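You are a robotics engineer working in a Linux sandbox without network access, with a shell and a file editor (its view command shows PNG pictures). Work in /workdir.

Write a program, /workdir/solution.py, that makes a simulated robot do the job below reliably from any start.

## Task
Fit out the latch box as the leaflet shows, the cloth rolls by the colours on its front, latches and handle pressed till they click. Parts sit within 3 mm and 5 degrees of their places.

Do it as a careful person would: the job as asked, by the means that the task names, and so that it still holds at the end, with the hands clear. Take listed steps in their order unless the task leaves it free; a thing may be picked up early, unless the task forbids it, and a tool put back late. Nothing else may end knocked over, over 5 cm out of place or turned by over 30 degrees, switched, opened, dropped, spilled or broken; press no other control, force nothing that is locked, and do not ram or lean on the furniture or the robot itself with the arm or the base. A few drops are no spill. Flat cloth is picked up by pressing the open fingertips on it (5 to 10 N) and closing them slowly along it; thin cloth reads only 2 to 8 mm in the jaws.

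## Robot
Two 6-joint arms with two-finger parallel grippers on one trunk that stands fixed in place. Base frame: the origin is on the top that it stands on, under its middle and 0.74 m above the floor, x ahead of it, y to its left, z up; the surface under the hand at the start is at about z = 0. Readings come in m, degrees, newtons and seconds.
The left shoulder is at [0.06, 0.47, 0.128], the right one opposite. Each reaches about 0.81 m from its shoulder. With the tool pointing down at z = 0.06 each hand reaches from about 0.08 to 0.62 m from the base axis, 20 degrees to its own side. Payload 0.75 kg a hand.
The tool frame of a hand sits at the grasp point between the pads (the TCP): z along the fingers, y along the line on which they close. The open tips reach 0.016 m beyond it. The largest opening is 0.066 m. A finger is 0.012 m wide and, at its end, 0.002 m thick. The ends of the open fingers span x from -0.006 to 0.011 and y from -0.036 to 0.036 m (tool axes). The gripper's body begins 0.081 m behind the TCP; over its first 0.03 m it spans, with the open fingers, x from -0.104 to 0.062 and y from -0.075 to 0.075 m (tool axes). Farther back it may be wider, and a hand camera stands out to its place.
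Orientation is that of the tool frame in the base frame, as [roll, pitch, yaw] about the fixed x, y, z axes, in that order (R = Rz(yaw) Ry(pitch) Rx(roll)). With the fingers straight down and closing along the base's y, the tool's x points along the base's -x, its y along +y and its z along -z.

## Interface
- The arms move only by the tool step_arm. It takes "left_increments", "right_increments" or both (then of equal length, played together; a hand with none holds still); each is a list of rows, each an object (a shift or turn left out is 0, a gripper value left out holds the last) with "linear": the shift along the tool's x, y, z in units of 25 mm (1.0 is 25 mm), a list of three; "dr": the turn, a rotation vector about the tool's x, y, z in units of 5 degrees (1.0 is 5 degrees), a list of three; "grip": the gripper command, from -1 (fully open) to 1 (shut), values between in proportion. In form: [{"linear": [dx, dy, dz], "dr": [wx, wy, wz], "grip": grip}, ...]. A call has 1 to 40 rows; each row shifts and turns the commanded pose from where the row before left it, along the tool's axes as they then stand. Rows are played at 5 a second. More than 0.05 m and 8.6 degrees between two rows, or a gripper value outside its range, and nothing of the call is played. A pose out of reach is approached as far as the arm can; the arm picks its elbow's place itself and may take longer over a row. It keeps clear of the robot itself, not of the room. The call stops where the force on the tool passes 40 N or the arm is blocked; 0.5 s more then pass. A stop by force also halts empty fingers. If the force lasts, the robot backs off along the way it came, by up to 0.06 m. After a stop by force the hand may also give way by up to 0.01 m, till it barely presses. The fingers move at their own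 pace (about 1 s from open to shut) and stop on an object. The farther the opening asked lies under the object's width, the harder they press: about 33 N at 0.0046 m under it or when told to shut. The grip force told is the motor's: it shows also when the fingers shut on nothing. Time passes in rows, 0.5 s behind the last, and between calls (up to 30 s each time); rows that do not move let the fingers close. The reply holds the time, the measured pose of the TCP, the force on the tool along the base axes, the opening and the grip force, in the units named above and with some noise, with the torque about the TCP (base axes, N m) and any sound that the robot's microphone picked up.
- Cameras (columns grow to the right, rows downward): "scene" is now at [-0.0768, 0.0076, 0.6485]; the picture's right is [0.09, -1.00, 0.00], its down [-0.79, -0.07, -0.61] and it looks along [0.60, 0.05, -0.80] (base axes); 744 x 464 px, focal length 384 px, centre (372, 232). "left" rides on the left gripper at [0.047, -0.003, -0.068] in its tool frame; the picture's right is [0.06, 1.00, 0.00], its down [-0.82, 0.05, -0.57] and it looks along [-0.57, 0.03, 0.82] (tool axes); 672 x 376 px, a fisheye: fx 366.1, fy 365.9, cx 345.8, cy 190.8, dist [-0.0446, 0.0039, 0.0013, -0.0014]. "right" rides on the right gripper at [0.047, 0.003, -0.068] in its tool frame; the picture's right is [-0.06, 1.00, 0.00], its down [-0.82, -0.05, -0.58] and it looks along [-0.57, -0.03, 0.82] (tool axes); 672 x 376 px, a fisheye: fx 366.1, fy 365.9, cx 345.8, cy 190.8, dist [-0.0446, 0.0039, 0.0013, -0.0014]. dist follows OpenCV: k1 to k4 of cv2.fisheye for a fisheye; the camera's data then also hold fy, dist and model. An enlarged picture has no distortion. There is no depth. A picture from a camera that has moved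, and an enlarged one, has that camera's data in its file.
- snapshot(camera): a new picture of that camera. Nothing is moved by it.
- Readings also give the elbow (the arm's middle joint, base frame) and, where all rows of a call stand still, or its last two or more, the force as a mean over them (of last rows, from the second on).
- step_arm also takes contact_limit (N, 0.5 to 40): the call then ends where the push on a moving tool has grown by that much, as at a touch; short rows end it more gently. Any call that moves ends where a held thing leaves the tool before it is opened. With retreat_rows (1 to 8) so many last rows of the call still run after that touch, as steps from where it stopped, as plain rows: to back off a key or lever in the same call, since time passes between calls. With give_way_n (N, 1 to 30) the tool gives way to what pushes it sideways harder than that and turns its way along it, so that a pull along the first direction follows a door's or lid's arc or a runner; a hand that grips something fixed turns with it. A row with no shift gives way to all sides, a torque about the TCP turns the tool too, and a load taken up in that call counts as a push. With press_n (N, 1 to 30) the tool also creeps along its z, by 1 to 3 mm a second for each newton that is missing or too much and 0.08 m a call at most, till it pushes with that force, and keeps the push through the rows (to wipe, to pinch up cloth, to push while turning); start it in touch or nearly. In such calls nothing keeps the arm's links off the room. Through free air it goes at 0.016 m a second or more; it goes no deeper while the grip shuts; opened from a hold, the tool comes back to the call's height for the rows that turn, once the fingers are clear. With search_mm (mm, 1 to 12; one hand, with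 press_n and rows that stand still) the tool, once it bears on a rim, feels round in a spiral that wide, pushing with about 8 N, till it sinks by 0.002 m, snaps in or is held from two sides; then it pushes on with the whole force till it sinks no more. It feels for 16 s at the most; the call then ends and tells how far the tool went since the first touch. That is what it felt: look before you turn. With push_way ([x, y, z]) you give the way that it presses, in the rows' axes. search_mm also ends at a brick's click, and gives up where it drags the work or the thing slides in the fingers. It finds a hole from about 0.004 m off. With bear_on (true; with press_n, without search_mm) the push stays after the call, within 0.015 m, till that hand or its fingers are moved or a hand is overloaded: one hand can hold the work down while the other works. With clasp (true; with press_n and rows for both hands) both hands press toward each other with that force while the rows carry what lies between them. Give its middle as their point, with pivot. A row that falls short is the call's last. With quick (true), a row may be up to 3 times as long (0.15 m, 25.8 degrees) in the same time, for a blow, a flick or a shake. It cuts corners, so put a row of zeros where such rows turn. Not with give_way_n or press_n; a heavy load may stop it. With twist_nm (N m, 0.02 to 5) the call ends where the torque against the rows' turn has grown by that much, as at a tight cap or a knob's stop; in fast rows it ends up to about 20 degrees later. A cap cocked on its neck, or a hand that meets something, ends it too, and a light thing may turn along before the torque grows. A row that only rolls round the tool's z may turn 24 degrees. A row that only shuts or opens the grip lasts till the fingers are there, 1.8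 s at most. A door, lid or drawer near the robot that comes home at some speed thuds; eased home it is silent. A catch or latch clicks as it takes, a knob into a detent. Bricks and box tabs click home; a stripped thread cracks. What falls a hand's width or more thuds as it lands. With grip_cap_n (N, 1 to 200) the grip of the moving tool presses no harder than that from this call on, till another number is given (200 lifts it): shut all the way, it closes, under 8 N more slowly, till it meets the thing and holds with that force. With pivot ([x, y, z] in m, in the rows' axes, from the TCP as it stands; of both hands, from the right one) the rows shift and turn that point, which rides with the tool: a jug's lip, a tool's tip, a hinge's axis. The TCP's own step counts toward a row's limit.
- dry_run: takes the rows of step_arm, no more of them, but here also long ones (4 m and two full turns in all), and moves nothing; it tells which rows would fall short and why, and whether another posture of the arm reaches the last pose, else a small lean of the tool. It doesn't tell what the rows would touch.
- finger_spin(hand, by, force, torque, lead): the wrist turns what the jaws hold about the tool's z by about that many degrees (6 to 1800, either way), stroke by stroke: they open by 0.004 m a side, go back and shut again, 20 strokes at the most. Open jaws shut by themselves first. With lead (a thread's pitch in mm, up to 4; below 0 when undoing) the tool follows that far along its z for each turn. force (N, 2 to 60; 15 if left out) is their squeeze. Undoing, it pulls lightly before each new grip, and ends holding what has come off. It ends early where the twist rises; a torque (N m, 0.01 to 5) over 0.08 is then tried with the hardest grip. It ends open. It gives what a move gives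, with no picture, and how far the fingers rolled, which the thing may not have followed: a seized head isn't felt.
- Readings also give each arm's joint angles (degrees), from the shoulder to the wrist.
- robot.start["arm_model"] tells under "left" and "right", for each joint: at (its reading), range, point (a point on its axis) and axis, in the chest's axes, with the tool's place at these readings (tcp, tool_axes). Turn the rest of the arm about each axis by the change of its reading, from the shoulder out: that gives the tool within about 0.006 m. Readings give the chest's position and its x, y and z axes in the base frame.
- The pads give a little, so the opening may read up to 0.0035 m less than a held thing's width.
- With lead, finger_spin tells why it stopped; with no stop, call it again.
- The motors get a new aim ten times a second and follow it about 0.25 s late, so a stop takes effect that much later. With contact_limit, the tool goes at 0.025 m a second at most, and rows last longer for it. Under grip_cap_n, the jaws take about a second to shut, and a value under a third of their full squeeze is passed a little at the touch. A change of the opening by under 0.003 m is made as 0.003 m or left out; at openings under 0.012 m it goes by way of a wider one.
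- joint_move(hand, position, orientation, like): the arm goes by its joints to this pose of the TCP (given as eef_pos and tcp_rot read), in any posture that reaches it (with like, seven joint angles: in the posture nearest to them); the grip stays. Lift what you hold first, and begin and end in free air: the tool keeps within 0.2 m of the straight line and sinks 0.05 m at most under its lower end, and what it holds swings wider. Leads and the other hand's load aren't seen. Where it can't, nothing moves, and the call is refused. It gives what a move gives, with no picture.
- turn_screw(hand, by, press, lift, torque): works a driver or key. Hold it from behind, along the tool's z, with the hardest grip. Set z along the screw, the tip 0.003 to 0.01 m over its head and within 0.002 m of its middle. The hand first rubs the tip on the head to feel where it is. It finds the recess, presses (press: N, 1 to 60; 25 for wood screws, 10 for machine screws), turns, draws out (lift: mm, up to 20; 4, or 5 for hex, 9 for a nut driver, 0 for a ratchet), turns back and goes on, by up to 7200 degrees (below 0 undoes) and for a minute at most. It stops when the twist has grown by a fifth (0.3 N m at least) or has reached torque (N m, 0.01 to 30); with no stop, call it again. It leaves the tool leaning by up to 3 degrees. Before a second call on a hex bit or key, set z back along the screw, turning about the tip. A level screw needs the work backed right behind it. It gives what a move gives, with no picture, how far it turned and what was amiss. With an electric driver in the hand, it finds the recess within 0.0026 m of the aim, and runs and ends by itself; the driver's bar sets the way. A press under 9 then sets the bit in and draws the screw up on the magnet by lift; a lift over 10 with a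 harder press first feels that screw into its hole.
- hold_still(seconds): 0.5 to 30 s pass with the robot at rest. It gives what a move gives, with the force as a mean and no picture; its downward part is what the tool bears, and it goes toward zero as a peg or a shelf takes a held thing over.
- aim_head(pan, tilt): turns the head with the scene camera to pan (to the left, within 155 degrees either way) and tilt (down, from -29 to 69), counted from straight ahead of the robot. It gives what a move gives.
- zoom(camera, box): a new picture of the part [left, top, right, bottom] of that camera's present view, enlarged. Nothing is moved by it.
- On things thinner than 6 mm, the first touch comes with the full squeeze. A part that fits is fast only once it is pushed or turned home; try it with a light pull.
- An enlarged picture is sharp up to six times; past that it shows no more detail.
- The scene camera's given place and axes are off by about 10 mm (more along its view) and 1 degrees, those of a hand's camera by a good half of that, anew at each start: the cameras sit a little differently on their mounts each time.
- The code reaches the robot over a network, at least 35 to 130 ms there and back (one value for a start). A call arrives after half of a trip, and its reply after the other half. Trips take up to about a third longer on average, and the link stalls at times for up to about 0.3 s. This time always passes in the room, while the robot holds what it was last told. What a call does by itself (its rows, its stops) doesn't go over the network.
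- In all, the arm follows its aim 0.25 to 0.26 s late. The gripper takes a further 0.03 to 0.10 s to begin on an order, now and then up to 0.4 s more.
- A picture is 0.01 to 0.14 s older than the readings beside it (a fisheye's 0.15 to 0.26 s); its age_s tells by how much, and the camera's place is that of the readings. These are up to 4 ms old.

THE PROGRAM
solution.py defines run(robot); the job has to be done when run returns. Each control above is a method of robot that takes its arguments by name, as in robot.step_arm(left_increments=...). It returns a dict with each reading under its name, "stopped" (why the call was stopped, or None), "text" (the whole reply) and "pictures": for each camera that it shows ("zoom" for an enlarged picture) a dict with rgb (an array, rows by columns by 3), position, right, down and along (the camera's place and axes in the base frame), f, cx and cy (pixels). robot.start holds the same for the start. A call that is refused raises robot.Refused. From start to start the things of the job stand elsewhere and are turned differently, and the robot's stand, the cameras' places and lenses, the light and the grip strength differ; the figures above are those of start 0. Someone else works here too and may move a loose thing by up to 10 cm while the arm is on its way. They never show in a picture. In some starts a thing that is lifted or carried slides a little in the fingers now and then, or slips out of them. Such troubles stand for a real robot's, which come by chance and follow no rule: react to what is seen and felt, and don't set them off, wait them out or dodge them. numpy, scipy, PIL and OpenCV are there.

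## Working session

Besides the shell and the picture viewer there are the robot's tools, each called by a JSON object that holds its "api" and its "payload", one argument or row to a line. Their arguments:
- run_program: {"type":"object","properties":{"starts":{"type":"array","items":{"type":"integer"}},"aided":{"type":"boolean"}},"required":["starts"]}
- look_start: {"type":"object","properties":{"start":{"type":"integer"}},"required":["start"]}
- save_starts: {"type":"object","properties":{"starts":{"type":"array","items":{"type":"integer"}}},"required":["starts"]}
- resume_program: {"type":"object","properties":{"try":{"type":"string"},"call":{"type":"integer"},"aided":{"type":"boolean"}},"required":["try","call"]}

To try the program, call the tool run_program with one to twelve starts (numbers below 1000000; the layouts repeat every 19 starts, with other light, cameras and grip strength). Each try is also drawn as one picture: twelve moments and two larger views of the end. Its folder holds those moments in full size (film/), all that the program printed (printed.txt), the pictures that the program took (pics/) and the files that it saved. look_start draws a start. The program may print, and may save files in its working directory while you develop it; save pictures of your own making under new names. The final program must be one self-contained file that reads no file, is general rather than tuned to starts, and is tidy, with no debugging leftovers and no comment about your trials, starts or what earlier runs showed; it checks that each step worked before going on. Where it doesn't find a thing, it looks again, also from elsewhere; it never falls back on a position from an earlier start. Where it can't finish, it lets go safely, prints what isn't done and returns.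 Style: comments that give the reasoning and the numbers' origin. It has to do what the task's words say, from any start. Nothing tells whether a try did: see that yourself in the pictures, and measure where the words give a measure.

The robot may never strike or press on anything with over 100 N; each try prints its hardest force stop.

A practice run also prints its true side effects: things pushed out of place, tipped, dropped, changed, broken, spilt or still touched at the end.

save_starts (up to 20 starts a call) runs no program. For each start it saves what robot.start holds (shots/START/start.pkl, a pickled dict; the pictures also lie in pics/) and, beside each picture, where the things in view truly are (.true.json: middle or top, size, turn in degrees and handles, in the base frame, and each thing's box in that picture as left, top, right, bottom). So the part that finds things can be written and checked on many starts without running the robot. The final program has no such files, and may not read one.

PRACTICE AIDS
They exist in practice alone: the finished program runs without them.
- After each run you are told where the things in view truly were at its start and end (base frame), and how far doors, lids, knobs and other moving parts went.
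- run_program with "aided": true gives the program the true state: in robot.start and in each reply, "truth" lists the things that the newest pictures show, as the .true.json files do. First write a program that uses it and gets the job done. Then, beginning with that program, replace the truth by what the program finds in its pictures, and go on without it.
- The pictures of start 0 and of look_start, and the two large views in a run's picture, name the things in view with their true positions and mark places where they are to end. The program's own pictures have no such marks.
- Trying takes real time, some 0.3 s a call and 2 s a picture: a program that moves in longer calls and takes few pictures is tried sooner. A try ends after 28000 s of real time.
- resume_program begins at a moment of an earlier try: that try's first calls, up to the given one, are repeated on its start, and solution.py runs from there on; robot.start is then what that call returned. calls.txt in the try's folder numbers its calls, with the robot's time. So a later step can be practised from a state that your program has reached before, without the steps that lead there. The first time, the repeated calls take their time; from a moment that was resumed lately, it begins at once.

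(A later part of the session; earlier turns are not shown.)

```bash
cd /workdir && cat src/1_geometry.py src/2_kit.py
```

```text
"""Fits out the latch box: dividers, cloth rolls, lid, latches and handle.

The parts have about a millimetre of play, and the arms' readings are off by ten times that.
So everything is measured by laying edge models of the kit over the pictures: the cameras'
mounts, the arms' joint errors, each part where it stands, and each part again in the fingers
just above its place.

Lengths are in mm. A pose is a 4 x 4 matrix in the kit's frame: its origin is on the table under
the box's middle, x points away from the robot, y along the box to the left, z up.
"""
import itertools
from contextlib import suppress
from dataclasses import dataclass, field, fields, replace

import cv2
import numpy as np
from scipy.linalg import block_diag
from scipy.spatial import ConvexHull
from scipy.spatial.transform import Rotation

DEG = np.pi / 180


class Setback(Exception):
    """A step went wrong in a way that a new look and a new try may mend."""


class Stuck(Exception):
    """The job cannot go on."""


# ------------------------------------------------------------------------------------- geometry

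def frame(rotation=np.eye(3), position=(0, 0, 0)):
    pose = np.eye(4)
    pose[:3, :3], pose[:3, 3] = rotation, position
    return pose


def turn(vector):
    return cv2.Rodrigues(np.array(vector, float))[0]


def at(x=0, y=0, z=0, yaw=0, pitch=0, roll=0):
    """A pose from a position and angles in degrees about the fixed x, y and z axes."""
    return frame(turn([0, 0, yaw * DEG]) @ turn([0, pitch * DEG, 0]) @ turn([roll * DEG, 0, 0]),
                 (x, y, z))


def inverse(pose):
    return frame(pose[:3, :3].T, -pose[:3, :3].T @ pose[:3, 3])


def carry(pose, points):
    return np.asarray(points, float) @ pose[:3, :3].T + pose[:3, 3]


def unit(vectors):
    return vectors / np.maximum(np.linalg.norm(vectors, axis=-1, keepdims=True), 1e-12)


def twist(a, b):
    """The shift and the turn (rad), in the outer frame's axes, that take pose a to pose b."""
    spin = Rotation.from_matrix(b[:3, :3] @ a[:3, :3].T).as_rotvec()
    return np.r_[b[:3, 3] - a[:3, 3], spin]


def twisted(pose, by):
    return frame(turn(by[3:]) @ pose[:3, :3], pose[:3, 3] + by[:3])


def lever(pivot, point):
    """The matrix that gives a twist about the pivot as the same motion about the point."""
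    matrix = np.eye(6)
    matrix[:3, 3:] = np.cross(pivot - point, np.eye(3)).T
    return matrix


def slid(a, b, share=1.0):
    """Pose a, moved on a level floor by a share of the way to pose b."""
    return twisted(a, twist(a, b) * [1, 1, 0, 0, 0, 1] * share)


def apart(a, b):
    """The distance (mm) and the angle (degrees) between two poses."""
    by = twist(a, b)
    return np.linalg.norm(by[:3]), np.linalg.norm(by[3:]) / DEG


def doubt(shift, degrees, axes=np.eye(4)):
    """The covariance of a twist, from standard deviations along and about a pose's axes."""
    root = block_diag(axes[:3, :3] * shift, axes[:3, :3] * DEG * degrees)
    return root @ root.T


# --------------------------------------------------------------------------------------- shapes

FACES = 22  # every solid is stored with this many planes, so that they stack in one array


def _empty(*size, kind=float):
    return field(default_factory=lambda: np.zeros((0, *size), kind))


@dataclass
class Shape:
    """Edges to find in pictures, and convex solids that hide them and must not be hit."""
    edges: np.ndarray = _empty(4, 3)       # both ends, and the normals of the two faces that meet
    smooth: np.ndarray = _empty(kind=bool)  # such an edge shows only as part of the outline
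    weight: np.ndarray = _empty()
    planes: np.ndarray = _empty(FACES, 4)
    corners: np.ndarray = _empty(8, 3)     # of each solid's bounding box
    opaque: np.ndarray = _empty(kind=bool)
    skin: np.ndarray = _empty(3)           # surface points, for shapes that the robot moves

    def __add__(self, other):
        return join([self, other])

    def placed(self, pose):
        edges = self.edges @ pose[:3, :3].T
        edges[:, :2] += pose[:3, 3]
        return replace(self, edges=edges, planes=self.planes @ inverse(pose),
                       corners=carry(pose, self.corners), skin=carry(pose, self.skin))

    def lines(self, keep=slice(None)):
        return Shape(self.edges[keep], self.smooth[keep], self.weight[keep])

    def solids(self):
        return Shape(planes=self.planes, corners=self.corners, opaque=self.opaque, skin=self.skin)

    def clear(self):
        """Clear plastic hides nothing, and its edges are faint and come in close pairs."""
        return replace(self, weight=self.weight * 0.4, opaque=self.opaque & False)

    def paired(self):
        return self + self.placed(at(yaw=180))


def join(shapes):
    shapes = [Shape(), *shapes]
    return Shape(*[np.concatenate([getattr(s, f.name) for s in shapes]) for f in fields(Shape)])


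def lines(edges, smooth=False):
    """Long edges are cut into pieces of 12 mm, each either in a picture or out of it."""
    edges = np.array(edges, float)
    count = np.ceil(np.linalg.norm(edges[:, 1] - edges[:, 0], axis=1) / 12).astype(int)
    pieces = np.repeat(edges, count, 0)
    step = (pieces[:, 1] - pieces[:, 0]) / np.repeat(count, count)[:, None]
    pieces[:, 0] += step * np.concatenate([np.arange(n) for n in count])[:, None]
    pieces[:, 1] = pieces[:, 0] + step
    return Shape(pieces, np.repeat(np.broadcast_to(smooth, len(edges)), count), np.ones(len(pieces)))


def solid(points, grain=None):
    """The convex hull of the points, with surface points `grain` apart if that is given."""
    points = np.array(points, float)
    hull = ConvexHull(points)
    planes = np.unique(hull.equations.round(5), axis=0)
    planes = np.pad(planes, ((0, FACES - len(planes)), (0, 0)), mode="edge")
    corners = np.array(list(itertools.product(*zip(points.min(0), points.max(0)))))
    skin = np.zeros((0, 3))
    if grain:
        for triangle in points[hull.simplices]:
            n = int(np.ptp(triangle, axis=0).max() * 1.5 / grain) + 1
            mix = np.array([(i, j, n - i - j) for i in range(n + 1) for j in range(n + 1 - i)])
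            skin = np.r_[skin, mix @ triangle / n]
        first = np.unique(np.floor(skin / grain), axis=0, return_index=True)[1]
        skin = np.r_[points[hull.vertices], skin[first]]
    return Shape(planes=planes[None], corners=corners[None], opaque=np.ones(1, bool), skin=skin)


def cuboid(x0, x1, y0, y1, z0, z1, grain=None):
    return solid(list(itertools.product((x0, x1), (y0, y1), (z0, z1))), grain)


def prism(outline, axis, low, high, smooth=False, hole=False):
    """The edges of an outline drawn out along an axis; of a hole, those of its mouth at `high`.

    The outline's coordinates are those of the two axes that follow `axis` in cyclic order.
    """
    a = np.array(outline, float)
    if cv2.contourArea(a.astype(np.float32), oriented=True) < 0:
        a = a[::-1]
    b = np.roll(a, -1, 0)

    def lift(flat, height):
        return np.roll(np.c_[np.full(len(flat), float(height)), flat], axis, 1)

    side, up = lift(unit((b - a)[:, ::-1] * [1, -1]), 0), lift(0 * a, 1)
    if hole:
        return lines(np.stack([lift(a, high), lift(b, high), -side, up], 1))
    return (lines(np.stack([lift(a, high), lift(b, high), side, up], 1))
            + lines(np.stack([lift(a, low), lift(b, low), side, -up], 1))
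            + lines(np.stack([lift(a, low), lift(a, high), side, np.roll(side, 1, 0)], 1), smooth))


def oblong(a0, a1, b0, b1, radius=0):
    corners = np.array([(a1 - radius, b1 - radius), (a0 + radius, b1 - radius),
                        (a0 + radius, b0 + radius), (a1 - radius, b0 + radius)], float)
    if not radius:
        return corners
    angles = (np.arange(4)[:, None] * 90 + [0, 30, 60, 90]) * DEG
    return (corners[:, None] + radius * np.stack([np.cos(angles), np.sin(angles)], 2)).reshape(-1, 2)


def circle(x, y, radius, sides=32):
    angles = np.arange(sides) * 2 * np.pi / sides
    return np.c_[x + radius * np.cos(angles), y + radius * np.sin(angles)]


def block(x0, x1, y0, y1, z0, z1, grain=None):
    return prism(oblong(x0, x1, y0, y1), 2, z0, z1) + cuboid(x0, x1, y0, y1, z0, z1, grain)


def rounded_block(x0, x1, y0, y1, z0, z1, radius, grain):
    spans = [(x0, x1), (y0, y1), (z0, z1)]
    sides = join(prism(oblong(*spans[(k + 1) % 3], *spans[(k + 2) % 3], radius), k,
                       spans[k][0] + radius, spans[k][1] - radius, smooth=True) for k in range(3))
    inset = 0.3 * radius  # the rounding takes this much off a corner
    return sides.lines(sides.smooth) + cuboid(*(np.array(spans) + [inset, -inset]).ravel(), grain)


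def cylinder(x, y, radius, z0, z1, grain=None):
    body = solid([(*p, z) for p in circle(x, y, radius, 16) for z in (z0, z1)], grain)
    return prism(circle(x, y, radius), 2, z0, z1, smooth=True) + body


def lathe(profile):
    """The outline edges of a smooth body that is turned about z from (radius, height) points."""
    def ring(radius, height, steps):
        return carry(at(z=height, yaw=steps * 360 / 32), np.c_[circle(0, 0, radius), np.zeros(32)])

    normals = np.r_[[(0, -1)], unit(np.diff(profile, axis=0)[:, ::-1] * [1, -1]), [(0, 1)]]
    rings = [np.stack([ring(*point, 0), ring(*point, 1), ring(*below, 0.5), ring(*above, 0.5)], 1)
             for point, below, above in zip(profile, normals, normals[1:])]
    sides = [np.stack([ring(*low, 0), ring(*high, 0), ring(*normal, -0.5), ring(*normal, 0.5)], 1)
             for low, high, normal in zip(profile, profile[1:], normals[1:]) if abs(normal[1]) < 0.1]
    return lines(np.concatenate(rings + sides), smooth=True)


def clearance(points, shape, enough=15.0):
    """The least distance from the points to the shape's solids, below 0 where they are inside."""
    low, high = shape.corners.min(1) - enough, shape.corners.max(1) + enough
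    least = enough
    for k in np.flatnonzero((low < points.max(0)).all(1) & (high > points.min(0)).all(1)):
        near = points[((points > low[k]) & (points < high[k])).all(1)]
        if len(near):
            least = min(least, (near @ shape.planes[k, :, :3].T + shape.planes[k, :, 3]).max(1).min())
    return least


# -------------------------------------------------------------------------------------- the kit
# Its dimensions were measured by triangulation in close pictures. A part's frame has its origin
# under the part's middle and the kit's axes when the part is fitted.

BOARD_TOP, BOX_FLOOR, DIVIDER_TOP, BOX_RIM = 10.0, 14.0, 76.0, 82.0
HALF_WIDTH, HALF_LENGTH, WALL = 52.4, 129.0, 2.6
SLOTS = (-76.5, -25.5, 25.5, 76.5)             # y of the short dividers
COLUMNS = (-102.0, -51.0, 0.0, 51.0, 102.0)    # y of the cells, and of the colours on the front
ROWS = (25.6, -25.6)                           # x of the cells
LATCH_Y, SOCKET_Y = 143.1, 45.0
LID_SEAT, LID_TAB, LID_TOP, SOCKET_TOP = 9.3, 12.7, 35.9, 49.8  # heights in the lid's frame
BLADE, PIN, ROLL_HEIGHT = 16.2, 11.5, 88.0     # a latch's blade, the handle's pins, a roll
LID_Z, LATCH_Z, HANDLE_Z = 74.0, 70.5, 113.0   # their heights when they are home


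def tab(z0, z1):
    return (block(-23.5, 23.5, HALF_LENGTH, 155.6, z0, z1)
            + prism(oblong(-13.6, 13.6, 140.4, 145.8), 2, z0, z1, hole=True))


def walls(z0, z1):
    w, l = HALF_WIDTH, HALF_LENGTH
    return (prism(oblong(-w, w, -l, l), 2, z0, z1)
            + (cuboid(w - WALL, w, -l, l, z0, z1) + cuboid(-w, w, l - WALL, l, z0, z1)).paired()).clear()


def box_shape():
    w, l = HALF_WIDTH - WALL, HALF_LENGTH - WALL
    rib = [(2.1, BOX_FLOOR), (5.3, BOX_FLOOR), (5.3, 72), (4.7, 72), (2.1, 65)]
    half = tab(68.2, 81.6)
    for sign in (-1, 1):
        outline = np.array(rib) * [sign, 1]
        half += prism(outline[:, ::-1], 1, 120.1, l) + cuboid(sign * 2.1, sign * 5.3, 120.1, l, BOX_FLOOR, 65)
        for y in SLOTS:
            half += prism(outline + [y, 0], 0, 47, w)
            half += cuboid(47, w, y + sign * 2.1, y + sign * 5.3, BOX_FLOOR, 65)
    patches = join(prism(oblong(0.982 * y - 21.4, 0.982 * y + 21.4, 43, 59.7), 0, 0, HALF_WIDTH + 0.1,
                         hole=True).placed(at(yaw=180)) for y in COLUMNS)
    strip = cuboid(-HALF_WIDTH, 0.8 - HALF_WIDTH, -127, 127, 41, 61.7)
    inner_rim = prism(oblong(-w, w, -l, l), 2, BOX_FLOOR, BOX_RIM, hole=True).clear()
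    return walls(BOARD_TOP, BOX_RIM) + inner_rim + half.paired() + patches + strip


STAND_DEPTH = 16.0
SHORT_STANDS = [at(0, -205 - 45 * k, BOARD_TOP) for k in range(4)]
LONG_STAND = at(215, -305, BOARD_TOP)
LATCH_STANDS = [at(x, -400, BOARD_TOP + 1.4) for x in (-20, 60)]
HANDLE_STAND = at(125, -270, BOARD_TOP)
LID_STAND = at(174.5, 0, BOARD_TOP)


def board_shape():
    stops = block(53.8, 63, -110, 110, BOARD_TOP, 19.8) + block(-40, 40, 130, 160, BOARD_TOP, 19.8)
    ring = cylinder(0, SOCKET_Y, 10.9, 0, 12) + prism(circle(0, SOCKET_Y, 4.5), 2, 0, 12, hole=True)
    return join([block(-75, 255, -440, 440, 0, BOARD_TOP), stops.paired(),
                 ring.paired().placed(HANDLE_STAND),
                 block(1.7, 8.8, -90, 90, 0, 15.6).paired().placed(LONG_STAND),
                 *(block(-40, 40, 1.7, 8.8, 0, 15.6).paired().placed(p) for p in SHORT_STANDS),
                 *(block(-16, 16, 2.7, 8.7, -1.4, 16).paired().placed(p) for p in LATCH_STANDS)])


BOX, BOARD = box_shape(), board_shape()
TABLE = cuboid(-600, 600, -900, 900, -50, 0)
# The leaflet stands just behind the board and leans back by 20 degrees; this wedge holds it
# wherever along the board's middle it is put.
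LEAFLET = solid([(x, y, z) for y in (-330, 270) for x, z in ((260, 0), (360, 310), (500, 310), (500, 0))])


def long_divider_shape():
    outline = [(-124.4, 62), (-124.4, 4), (-120.4, 0), (120.4, 0), (124.4, 4), (124.4, 62)]
    for y in SLOTS[::-1]:
        notch = [(4.6, 62), (2.1, 57.1), (2.1, 31.8)]
        outline += [(y + a, z) for a, z in notch] + [(y - a, z) for a, z in notch[::-1]]
    return prism(outline, 0, -1.5, 1.5) + cuboid(-1.5, 1.5, -124.4, 124.4, 0, 62, grain=6)


def short_divider_shape():
    half = [(2.1, 31), (2.1, 5), (4.6, 0), (44.8, 0), (48.8, 4), (48.8, 62)]
    outline = [(z, x) for x, z in half] + [(z, -x) for x, z in half[::-1]]
    plate = prism(outline, 1, -1.5, 1.5)
    # Both cameras see it edge-on, where only its corners tell how it lies in its own plane.
    plate.weight[plate.edges[:, 0, 1] != plate.edges[:, 1, 1]] = 5
    return plate + cuboid(-48.8, 48.8, -1.5, 1.5, 0, 62, grain=6)


def roll_shape():
    """A cylinder with a paper band round its middle and ends that are rounded off by 2.8 mm."""
    end = [(19.4, 0.1), (20.7, 0.8), (21.5, 2.4)]
    band = prism(circle(0, 0, 21.5), 2, 34, 54, smooth=True)
    band.edges[:, 3] = band.edges[:, 2]  # its rims show on the side that faces the camera
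    return (lathe(end + [(radius, ROLL_HEIGHT - z) for radius, z in end[::-1]]) + band.lines(~band.smooth)
            + cylinder(0, 0, 21.1, 1, 87, grain=7).solids())


def lid_shape():
    socket = (cylinder(0, SOCKET_Y, 10.9, LID_TOP, SOCKET_TOP)
              + prism(circle(0, SOCKET_Y, 4.3), 2, 0, SOCKET_TOP, hole=True))
    half = tab(LID_SEAT, LID_TAB) + socket + block(53, 55.5, -129.2, 129.2, 0, 10.3)
    body = cuboid(-55, 55, -131, 131, 0, LID_TOP, grain=10).clear()
    tabs = cuboid(-23.5, 23.5, HALF_LENGTH, 155.6, LID_SEAT, LID_TAB, grain=8).paired()
    return (walls(LID_SEAT, LID_TOP).lines() + half.paired() + body + tabs
            + block(-11.9, 11.9, -34.6, 34.6, LID_TOP, 48.8))


def latch_shape():
    return rounded_block(-21.9, 21.9, -8, 8, BLADE, 40, 2.2, 5) + block(-12.7, 12.7, -2, 2, 0, BLADE, 4)


def handle_shape():
    leg = cylinder(0, SOCKET_Y, 7.8, PIN, 36.1, grain=5) + cylinder(0, SOCKET_Y, 3.6, 0, PIN, grain=4)
    return rounded_block(-7.7, 7.7, -53.6, 53.6, 36.1, 48.5, 2.5, 5) + leg.paired()


WOOD, LIGHT, DARK = 5, 6, 7  # paints; 0 to 4 are the colours on the box's front


@dataclass(eq=False)
class Kind:
    name: str
    shape: Shape
    spots: list    # points that show the part's paint from any side, the first of them from all
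    rests: list    # the poses in which it can lie on a level floor, upright first
    stands: list   # its poses in its stands on the board
    havens: list   # poses on the open floor in which it may be put down on its way
    grips: list    # each a frame (closing along y, hand towards z), the pads' way back, and the width
    entry: float   # how far over its place it first meets its guides
    play: float    # how far off sideways the guides still take it in
    round: bool = False
    snaps: bool = False
    clarity: float = 1.0  # the share of its edges that pictures show, against an opaque part's

    @property
    def middle(self):
        return self.shape.corners.reshape(-1, 3).max(0) * [0, 0, 0.5]

    def twins(self):
        """The turns that leave the part looking the same."""
        if self.round:
            return [at(yaw=a) @ end for a in range(0, 360, 15) for end in (at(), at(z=ROLL_HEIGHT, pitch=180))]
        return [at(), at(yaw=180)]

    def propped(self):
        """Poses in which it may lie with one side on the floor and the other on something low."""
        poses = [at(roll=roll, pitch=pitch) @ self.rests[-1] for roll, pitch in ((30, 0), (-30, 0), (0, 25), (0, -25))]
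        return [at(z=-carry(pose, self.shape.skin)[:, 2].min()) @ pose for pose in poses]

    def on_box(self, pose):
        return abs(pose[0, 3]) < HALF_WIDTH and abs(pose[1, 3]) < LATCH_Y + 10 and abs(pose[2, 2]) > 0.9

    def guide_depth(self, pose):
        """How far down its guides reach the part at this pose; 0 on the open floor."""
        if any(self.near(pose, stand, 5, 5) for stand in self.stands):
            return STAND_DEPTH
        return self.entry if self.on_box(pose) else 0

    def rise(self, pose):
        """How far straight up it goes to be free of its guides and of the stands, with room to spare."""
        return 12 + max(self.guide_depth(pose), STAND_DEPTH)

    def apart(self, a, b):
        """The distance and the angle between two poses of the part, taken at its middle."""
        middle = at(*self.middle)
        if self.round:
            return apart(a @ middle, b @ middle)[0], np.arccos(min(abs(a[:3, 2] @ b[:3, 2]), 1)) / DEG
        return min(apart(a @ twin @ middle, b @ middle)[::-1] for twin in self.twins())[::-1]

    def near(self, a, b, distance, degrees):
        return np.less(self.apart(a, b), (distance, degrees)).all()


def grid(xs, ys, zs):
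    return list(itertools.product(xs, ys, zs))


def floor_at(x, y):
    if abs(x) < HALF_WIDTH and abs(y) < HALF_LENGTH:
        return BOX_FLOOR
    return BOARD_TOP if -75 < x < 255 and abs(y) < 440 else 0


def laid_out(rest, yaws):
    """Poses on the open floor in front of the box and behind it, and beside it on the left."""
    spots = grid((-145, 140), (-150, -90, -30, 30, 90), [0]) + grid((20, 140), (230, 320), [0])
    return [at(x, y, floor_at(x, y), yaw) @ rest for x, y, _ in spots for yaw in yaws]


ROLL_LYING, LATCH_LYING, HANDLE_LYING = at(-44, 0, 21.5, pitch=90), at(0, 28, 8, roll=90), at(-42, 0, 7.7, pitch=90)

LONG = Kind("long divider", long_divider_shape(), spots=grid([0], (0, -115, -51, 51, 115), (52, 42, 58)),
            rests=[at(), at(-31, 0, 1.5, pitch=90)], stands=[LONG_STAND], havens=[],
            grips=[(at(0, 0, 50, yaw=90), 0, 3)], entry=68, play=1.2)
# A short divider is held beside the long one, with its near end in the hand camera's view.
SHORT = Kind("short divider", short_divider_shape(), spots=grid((12, -12, -42, 42), [0], (52, 42, 58)),
             rests=[at(), at(0, 31, 1.5, roll=90)], stands=SHORT_STANDS, havens=[],
             grips=[(at(-24, 0, 51), 0, 3)], entry=68, play=1.2)
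ROLL = Kind("cloth roll", roll_shape(), spots=[(0, 0, 84), *((*p, 86) for p in circle(0, 0, 16, 8)), (0, 0, 72)],
            rests=[at(), ROLL_LYING], stands=[], havens=laid_out(at(), [0]),
            grips=[(at(0, 0, 80), 0, 43)], entry=68, play=2, round=True)
LID = Kind("lid", lid_shape(), spots=grid((0, -8, 8), (0, -28, 28), [48]) + grid((-18, 18), (-150, 150), [12]),
           rests=[at()], stands=[], havens=laid_out(at(), [0]),
           grips=[(at(0, 0, 47.5, yaw=90), 0, 23.8)], entry=28.5, play=0.8, clarity=0.68)
# Beside the lid, only the ends of a latch's head are free for the fingers. Where something stands
# too near those, the latch is first moved by its faces or, lying, by its top and its tip.
LATCH = Kind("latch", latch_shape(), spots=grid((0, -17, 17), [0], (28, 21, 36)),
             rests=[at(), LATCH_LYING], stands=LATCH_STANDS, havens=laid_out(LATCH_LYING, range(0, 360, 30)),
             grips=[(at(0, 0, 28, yaw=90), 4.5, 43.8), (at(0, 0, 28), 4.5, 16),
                    *((at(0, 0, 20, roll=90) @ at(yaw=a), 1, 40) for a in (0, 180))],
             entry=BLADE, play=0.8, snaps=True)
# A handle that lies on its side can only be taken by the top and the underside of its bar.
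HANDLE = Kind("handle", handle_shape(), spots=grid([0], (0, -25, 25, -48, 48), [43]) + grid([0], (-45, 45), [24]),
              rests=[at(), HANDLE_LYING], stands=[HANDLE_STAND], havens=laid_out(HANDLE_LYING, range(0, 360, 45)),
              grips=[(at(0, 0, 42.3, yaw=90), 2.7, 15.4),
                     *((at(0, 0, 42.3, yaw=-90, roll=90) @ at(yaw=a), 3, 12.4) for a in (0, 180))],
              entry=PIN, play=0.8, snaps=True)


@dataclass(eq=False)
class Place:
    name: str
    kind: Kind
    paint: int
    pose: np.ndarray  # in the box's frame
    part: "Part" = None


def leaflet_steps():
    """The places, step by step.

    Short dividers and latches go in from the far end, as seen from their stands: the places that
    are still open then serve to pass a part from one hand to the other.
    """
    return [[Place("the long divider", LONG, LIGHT, at(z=BOX_FLOOR))],
            *([Place(f"short divider {k + 1}", SHORT, LIGHT, at(0, y, BOX_FLOOR))] for k, y in enumerate(SLOTS[::-1])),
            [Place(f"the {row} roll of column {5 - paint}", ROLL, paint, at(x, y, BOX_FLOOR))
             for paint, y in enumerate(COLUMNS) for row, x in zip(("back", "front"), ROWS)],
            [Place("the lid", LID, LIGHT, at(z=LID_Z))],
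            [Place(f"the {side} latch", LATCH, DARK, at(0, y, LATCH_Z))
             for side, y in (("left", LATCH_Y), ("right", -LATCH_Y))],
            [Place("the handle", HANDLE, DARK, at(z=HANDLE_Z))]]
```

```bash
cd /workdir && cat src/3_vision.py
```

```text
# --------------------------------------------------------------------------------------- vision

@dataclass(eq=False)
class Body:
    """A shape at a pose. One with a doubt (the covariance of its twist) is moved by a fit."""
    shape: Shape
    pose: np.ndarray
    doubt: np.ndarray = None
    carrier: "Body" = None  # the body that it rides on
    seen: int = 0           # how many of its edge points the last fit looked for,
    match: float = 0.0      # and the share of them that it found

    def placed(self):
        return self.shape.placed(self.pose)


class View:
    """One picture, with its camera's pose and lens."""

    def __init__(self, picture):
        self.image = cv2.GaussianBlur(picture["rgb"].astype(np.float32), (0, 0), 0.7)
        self.size = np.array(self.image.shape[1::-1])
        self.focal = np.array([picture["f"], picture.get("fy", picture["f"])])
        self.centre = np.array([picture["cx"], picture["cy"]]) - 0.5
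        self.fisheye = picture.get("dist") if picture.get("model") == "fisheye" else None
        axes = Rotation.from_matrix(np.c_[picture["right"], picture["down"], picture["along"]])
        self.pose = frame(axes.as_matrix(), np.array(picture["position"]) * 1000)
        self.carrier = None
        self.robot = Shape()  # as it stood at the time, in the camera's axes
        self._edge_maps = {}

    def project(self, points):
        local = carry(inverse(self.pose), points)
        flat = local[..., :2] / np.maximum(local[..., 2:], 1.0)
        if self.fisheye is not None:
            radius = np.maximum(np.linalg.norm(flat, axis=-1, keepdims=True), 1e-9)
            angle = np.arctan(radius)
            flat = flat * angle * np.polyval([*self.fisheye[::-1], 1], angle ** 2) / radius
        return self.centre + self.focal * flat

    def shows(self, pixels, margin=3):
        return ((pixels > margin) & (pixels < self.size - 1 - margin)).all(-1)

    def hidden(self, points, shape):
        """Which points lie behind the robot or one of the shape's opaque solids."""
        eye, to_camera = self.pose[:3, 3], inverse(self.pose)
        shape = shape.solids() + self.robot.placed(self.pose)
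        corners, local = carry(to_camera, shape.corners), carry(to_camera, points)
        flat, boxes = local[:, :2] / local[:, 2:], corners[..., :2] / np.maximum(corners[..., 2:], 1e-3)
        covers = ((flat[:, None] > boxes.min(1)) & (flat[:, None] < boxes.max(1))).all(2)
        point, body = np.nonzero(covers & shape.opaque & (corners[..., 2].max(1) > 0))
        planes = shape.planes[body]
        # The solids shrink by 0.2 mm, so that they do not hide their own edges.
        height = planes[..., :3] @ eye + planes[..., 3] + 0.2
        slope = np.einsum("nkc,nc->nk", planes[..., :3], points[point] - eye) + 1e-9
        enter = np.where(slope < 0, -height / slope, 0).max(1)
        leave = np.where(slope > 0, -height / slope, 1).min(1)
        return np.isin(np.arange(len(points)), point[enter < np.minimum(leave, 1)])

    def edge_points(self, shape, screen, gap=5):
        """Points `gap` pixels apart on the visible edges, their directions and their weights."""
        a, b, first, second = shape.edges.transpose(1, 0, 2)
        sight = self.pose[:3, 3] - (a + b) / 2
        first, second = (sight * first).sum(1), (sight * second).sum(1)
        keep = np.where(shape.smooth, first * second < 0, np.maximum(first, second) > 0)
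        keep &= -sight @ self.pose[:3, 2] > 15
        a, b, weight = a[keep], b[keep], shape.weight[keep]
        start, end = self.project(a), self.project(b)
        length = np.linalg.norm(end - start, axis=1) * (self.shows(start) | self.shows(end))
        run = np.r_[0, np.cumsum(length)]
        marks = np.arange(gap / 2, run[-1], gap)
        k = np.searchsorted(run, marks) - 1
        points = a[k] + (b - a)[k] * ((marks - run[k]) / length[k])[:, None]
        keep = self.shows(self.project(points))
        keep[keep] = ~self.hidden(points[keep], screen)
        return points[keep], unit(b - a)[k[keep]], weight[k[keep]]

    def across(self, points, directions):
        """The pixels of edge points, and the unit normals of the edges there."""
        pixels = self.project(points)
        along = unit(self.project(points + 0.1 * directions) - pixels)
        return pixels, along[:, ::-1] * [-1, 1]

    def motion(self, points, pivot):
        """How the points' pixels move with a twist about the pivot (n x 2 x 6)."""
        shift = np.stack([self.project(points + step) - self.project(points - step)
                          for step in 0.05 * np.eye(3)], 2) / 0.1
        return np.concatenate([shift, np.cross((points - pivot)[:, None], shift)], 2)

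    def nearest_edges(self, pixels, normals, reach):
        """For each point, the offset of the likeliest edge along its normal, and a weight."""
        steps = np.arange(-reach - 1, reach + 1.01, 0.5)
        profile = 0
        for aside in (-2, 0, 2):
            spot = pixels + aside * normals[:, ::-1] * [1, -1]
            spot = (spot[:, None] + normals[:, None] * steps[:, None]).astype(np.float32)
            profile += cv2.remap(self.image, spot[..., 0], spot[..., 1], cv2.INTER_CUBIC,
                                 borderMode=cv2.BORDER_REPLICATE) / 3
        # Contrast is taken relative to the brightness; under some 4 % a pixel it may be grain.
        contrast = np.linalg.norm(profile[:, 2:] - profile[:, :-2], axis=2)
        contrast /= profile.mean((1, 2))[:, None] + 20
        left, middle, right, steps = contrast[:, :-2], contrast[:, 1:-1], contrast[:, 2:], steps[2:-2]
        merit = middle ** 2.25 / (middle ** 2 + 0.035 ** 2) * np.exp(-0.5 * (steps / (0.6 * reach)) ** 2)
        merit *= (middle >= left) & (middle > right)
        best = np.arange(len(pixels)), merit.argmax(1)
        left, middle, right = left[best], middle[best], right[best]
        offset = steps[best[1]] + 0.25 * (left - right) / np.minimum(left - 2 * middle + right, -1e-9)
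        return np.clip(offset, -reach, reach), (merit[best] > 0) * middle ** 2 / (middle ** 2 + 0.05 ** 2)

    def edge_strength(self, pixels, normals, scale):
        """How clearly an edge of that direction passes within about `scale` pixels (0 to 1)."""
        if scale not in self._edge_maps:
            small = cv2.resize(self.image, None, fx=1 / scale, fy=1 / scale, interpolation=cv2.INTER_AREA)
            dx, dy = (cv2.Sobel(np.log(small + 20), cv2.CV_32F, *d, scale=1 / 8) for d in ((1, 0), (0, 1)))
            xx, xy, yy = (dx * dx).sum(2), (dx * dy).sum(2), (dy * dy).sum(2)
            slope, angle = np.sqrt(xx + yy) + 1e-6, 0.5 * np.arctan2(2 * xy, xx - yy)
            ridge = slope / (slope + 0.05) * (slope / cv2.dilate(slope, np.ones((3, 3)))) ** 2
            maps = [cv2.GaussianBlur(ridge * np.cos(angle - np.float32(k * np.pi / 8)) ** 8, (0, 0), 1.0)
                    for k in range(8)]
            self._edge_maps[scale] = np.pad(2 * np.array(maps), ((0, 0), (1, 1), (1, 1)))
        maps = self._edge_maps[scale]
        way = np.rint(np.arctan2(normals[:, 1], normals[:, 0]) * 8 / np.pi).astype(int) % 8
        cell = ((pixels + 0.5) / scale + 1).astype(np.int32)
        return maps[way, np.clip(cell[..., 1], 0, maps.shape[1] - 1), np.clip(cell[..., 0], 0, maps.shape[2] - 1)]

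    def colours(self, points):
        """The logarithms of the colours at those of the points that are in the picture."""
        pixels = self.project(points)
        pixels = np.rint(pixels[self.shows(pixels)]).astype(int)
        return np.log(self.image[pixels[:, 1], pixels[:, 0]] + 5)


def square_root(covariance):
    values, vectors = np.linalg.eigh(covariance)
    return vectors * np.sqrt(np.maximum(values, 0))


class Fit:
    """Moves the doubtful bodies, and the cameras on them, till their edges lie on the pictures'."""

    PIXEL = 1.5  # an edge point's error; taken large, since neighbours err together

    def __init__(self, views, bodies):
        self.views, self.bodies = views, bodies
        self.free = [body for body in bodies if body.doubt is not None]
        self.prior = [body.pose for body in self.free]
        self.roots = [square_root(body.doubt) for body in self.free]
        self.sample()
        for k in range(len(self.free)):
            # A wide search is repeated, as the edges' motion is linear only nearby.
            width = 1.0
            while self.search(k, width) > 12:
                width *= 0.4
        for reach in (5, 4, 3, 2, 2):
            self.refine(reach)

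    def sample(self):
        """Chooses the edge points to look for, in their bodies' own frames."""
        shapes = [body.placed() for body in self.bodies]
        screen = join(shape.solids() for shape in shapes)
        self.marks = []
        for view, (body, shape) in itertools.product(self.views, zip(self.bodies, shapes)):
            points, directions, weight = view.edge_points(shape, screen)
            if len(points):
                self.marks.append((view, body, carry(inverse(body.pose), points),
                                   directions @ body.pose[:3, :3], weight))

    @staticmethod
    def rides(thing, body):
        return thing is not None and (thing is body or Fit.rides(thing.carrier, body))

    def observe(self):
        """Per view and body: pixels, normals, weights, and the motion per standard deviation."""
        for view, body, points, directions, weight in self.marks:
            points = carry(body.pose, points)
            pixels, normals = view.across(points, directions @ body.pose[:3, :3].T)
            motion = np.zeros((len(points), 2, len(self.free), 6))
            for k, mover in enumerate(self.free):
                sign = self.rides(body, mover) - self.rides(view, mover)
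                if sign:
                    motion[:, :, k] = sign * view.motion(points, mover.pose[:3, 3]) @ self.roots[k]
            yield view, body, pixels, normals, weight, motion

    def move(self, k, deviations):
        mover = self.free[k]
        pivot = at(*mover.pose[:3, 3])
        change = twisted(pivot, self.roots[k] @ deviations) @ inverse(pivot)
        for thing in self.bodies + self.views:
            if self.rides(thing, mover):
                thing.pose = change @ thing.pose
        # A carried body's expected pose goes along with its carrier.
        self.prior = [change @ pose if self.rides(body.carrier, mover) else pose
                      for body, pose in zip(self.free, self.prior)]

    def search(self, k, width, tries=1200):
        """Finds one body by a random search from coarse to fine. Gives its span in pixels."""
        def span(motion):
            return np.sqrt((motion ** 2).sum() / len(motion))

        # Edges that a body still to be found would move by much are no help.
        groups = [(view, pixels, normals, weight, motion[:, :, k] * width)
                  for view, _, pixels, normals, weight, motion in self.observe()
                  if motion[:, :, k].any() and span(motion[:, :, k + 1:]) < 8]
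        count = sum(len(group[1]) for group in groups)
        if count < 15:
            return 0
        groups = [(view, *(a[::count // 300 + 1] for a in arrays)) for view, *arrays in groups]
        motion = np.concatenate([group[4] for group in groups])
        if span(motion) < 3:
            return 0
        stiffness = np.einsum("nij,nik->jk", motion, motion) / len(motion)
        total = sum(group[3].sum() for group in groups)
        random = np.random.default_rng(0)
        guesses = np.r_[np.zeros((1, 6)), random.standard_normal((2 * tries, 6))]
        for scale in [s for s in (8, 8, 4, 4, 2, 2, 2) if s <= max(2, span(motion) / 1.5)]:
            score = -0.002 * (guesses ** 2).sum(1)
            for view, pixels, normals, weight, moves in groups:
                shifted = pixels + (guesses @ moves.reshape(-1, 6).T).reshape(len(guesses), -1, 2)
                score += view.edge_strength(shifted, normals, scale) @ weight / total
            best = guesses[np.argsort(-score)[:tries // 25]]
            scatter = np.linalg.cholesky(np.linalg.inv(stiffness * 3 / scale ** 2 + 4 * np.eye(6)))
            guesses = np.r_[best, np.repeat(best, 24, 0) + random.standard_normal((24 * len(best), 6)) @ scatter.T]
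        self.move(k, best[0] * width)
        self.sample()
        return span(motion)

    def refine(self, reach):
        """One round of robust least squares on the edges within `reach` pixels."""
        size = 6 * len(self.free)
        rows, offsets, weights, strengths, owners = [np.zeros((0, size))], [[]], [[]], [[]], []
        for view, body, pixels, normals, weight, motion in self.observe():
            offset, strength = view.nearest_edges(pixels, normals, reach)
            rows.append(np.einsum("ni,nikj->nkj", normals, motion).reshape(len(pixels), size))
            offsets.append(offset)
            weights.append(weight)
            strengths.append(strength)
            owners += [self.bodies.index(body)] * len(pixels)
        rows, offsets, weights, strengths = map(np.concatenate, (rows, offsets, weights, strengths))
        gone = np.concatenate([np.linalg.lstsq(root, twist(prior, body.pose), rcond=1e-6)[0]
                               for root, prior, body in zip(self.roots, self.prior, self.free)])
        step = np.zeros(size)
        for _ in range(4):
            trust = weights * strengths / (1 + ((offsets - rows @ step) * 4 / reach) ** 2) / self.PIXEL ** 2
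            covariance = np.linalg.inv(rows.T @ (rows * trust[:, None]) + np.eye(size))
            step = covariance @ (rows.T @ (trust * offsets) - gone)
        for k, (body, root) in enumerate(zip(self.free, self.roots)):
            own = slice(6 * k, 6 * k + 6)
            self.move(k, step[own])
            body.doubt = root @ covariance[own, own] @ root.T
        self.strain = ((gone + step) ** 2).sum()  # the square of the way gone, in standard deviations
        found = (np.abs(offsets - rows @ step) < 1) & (strengths > 0.3)
        for k, body in enumerate(self.bodies):
            own = np.equal(owners, k)
            body.seen = int(own.sum())
            body.match = (weights * found)[own].sum() / max(weights[own].sum(), 1e-9)
        self.match = weights @ found / max(weights.sum(), 1e-9)


def best_fit(views, bodies, body, doubts, enough=0.7):
    """Fits with ever wider doubts of one body, as a fit that starts too sure may stick at wrong edges.

    A wider doubt wins only if it explains the pictures better; a true fit finds about 0.8 of the
    edges. Gives the winner's number.
    """
    def state():
        return [dict(vars(thing)) for thing in views + bodies]

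    def restore(saved):
        for thing, values in zip(views + bodies, saved):
            vars(thing).update(values)

    start, winner, best, best_match = state(), None, None, -1
    for number, wide in enumerate(doubts):
        restore(start)
        body.doubt = wide
        match = Fit(views, bodies).match
        if match > best_match + 0.015:
            winner, best, best_match = number, state(), match
        elif best_match > enough:
            break
    restore(best)
    return winner


def outline_score(view, shape, offsets, scale, points=120):
    """How well the shape's edges, shifted by each of the offsets, lie on edges of the picture."""
    spots, directions, weight = view.edge_points(shape, shape, gap=2 * scale)
    if len(spots) < 8:
        return np.zeros(len(offsets))
    some = slice(None, None, len(spots) // points + 1)
    normals = view.across(spots[some], directions[some])[1]
    strength = view.edge_strength(view.project(spots[some] + offsets[:, None]), normals, scale)
    return strength @ weight[some] / weight[some].sum()
```

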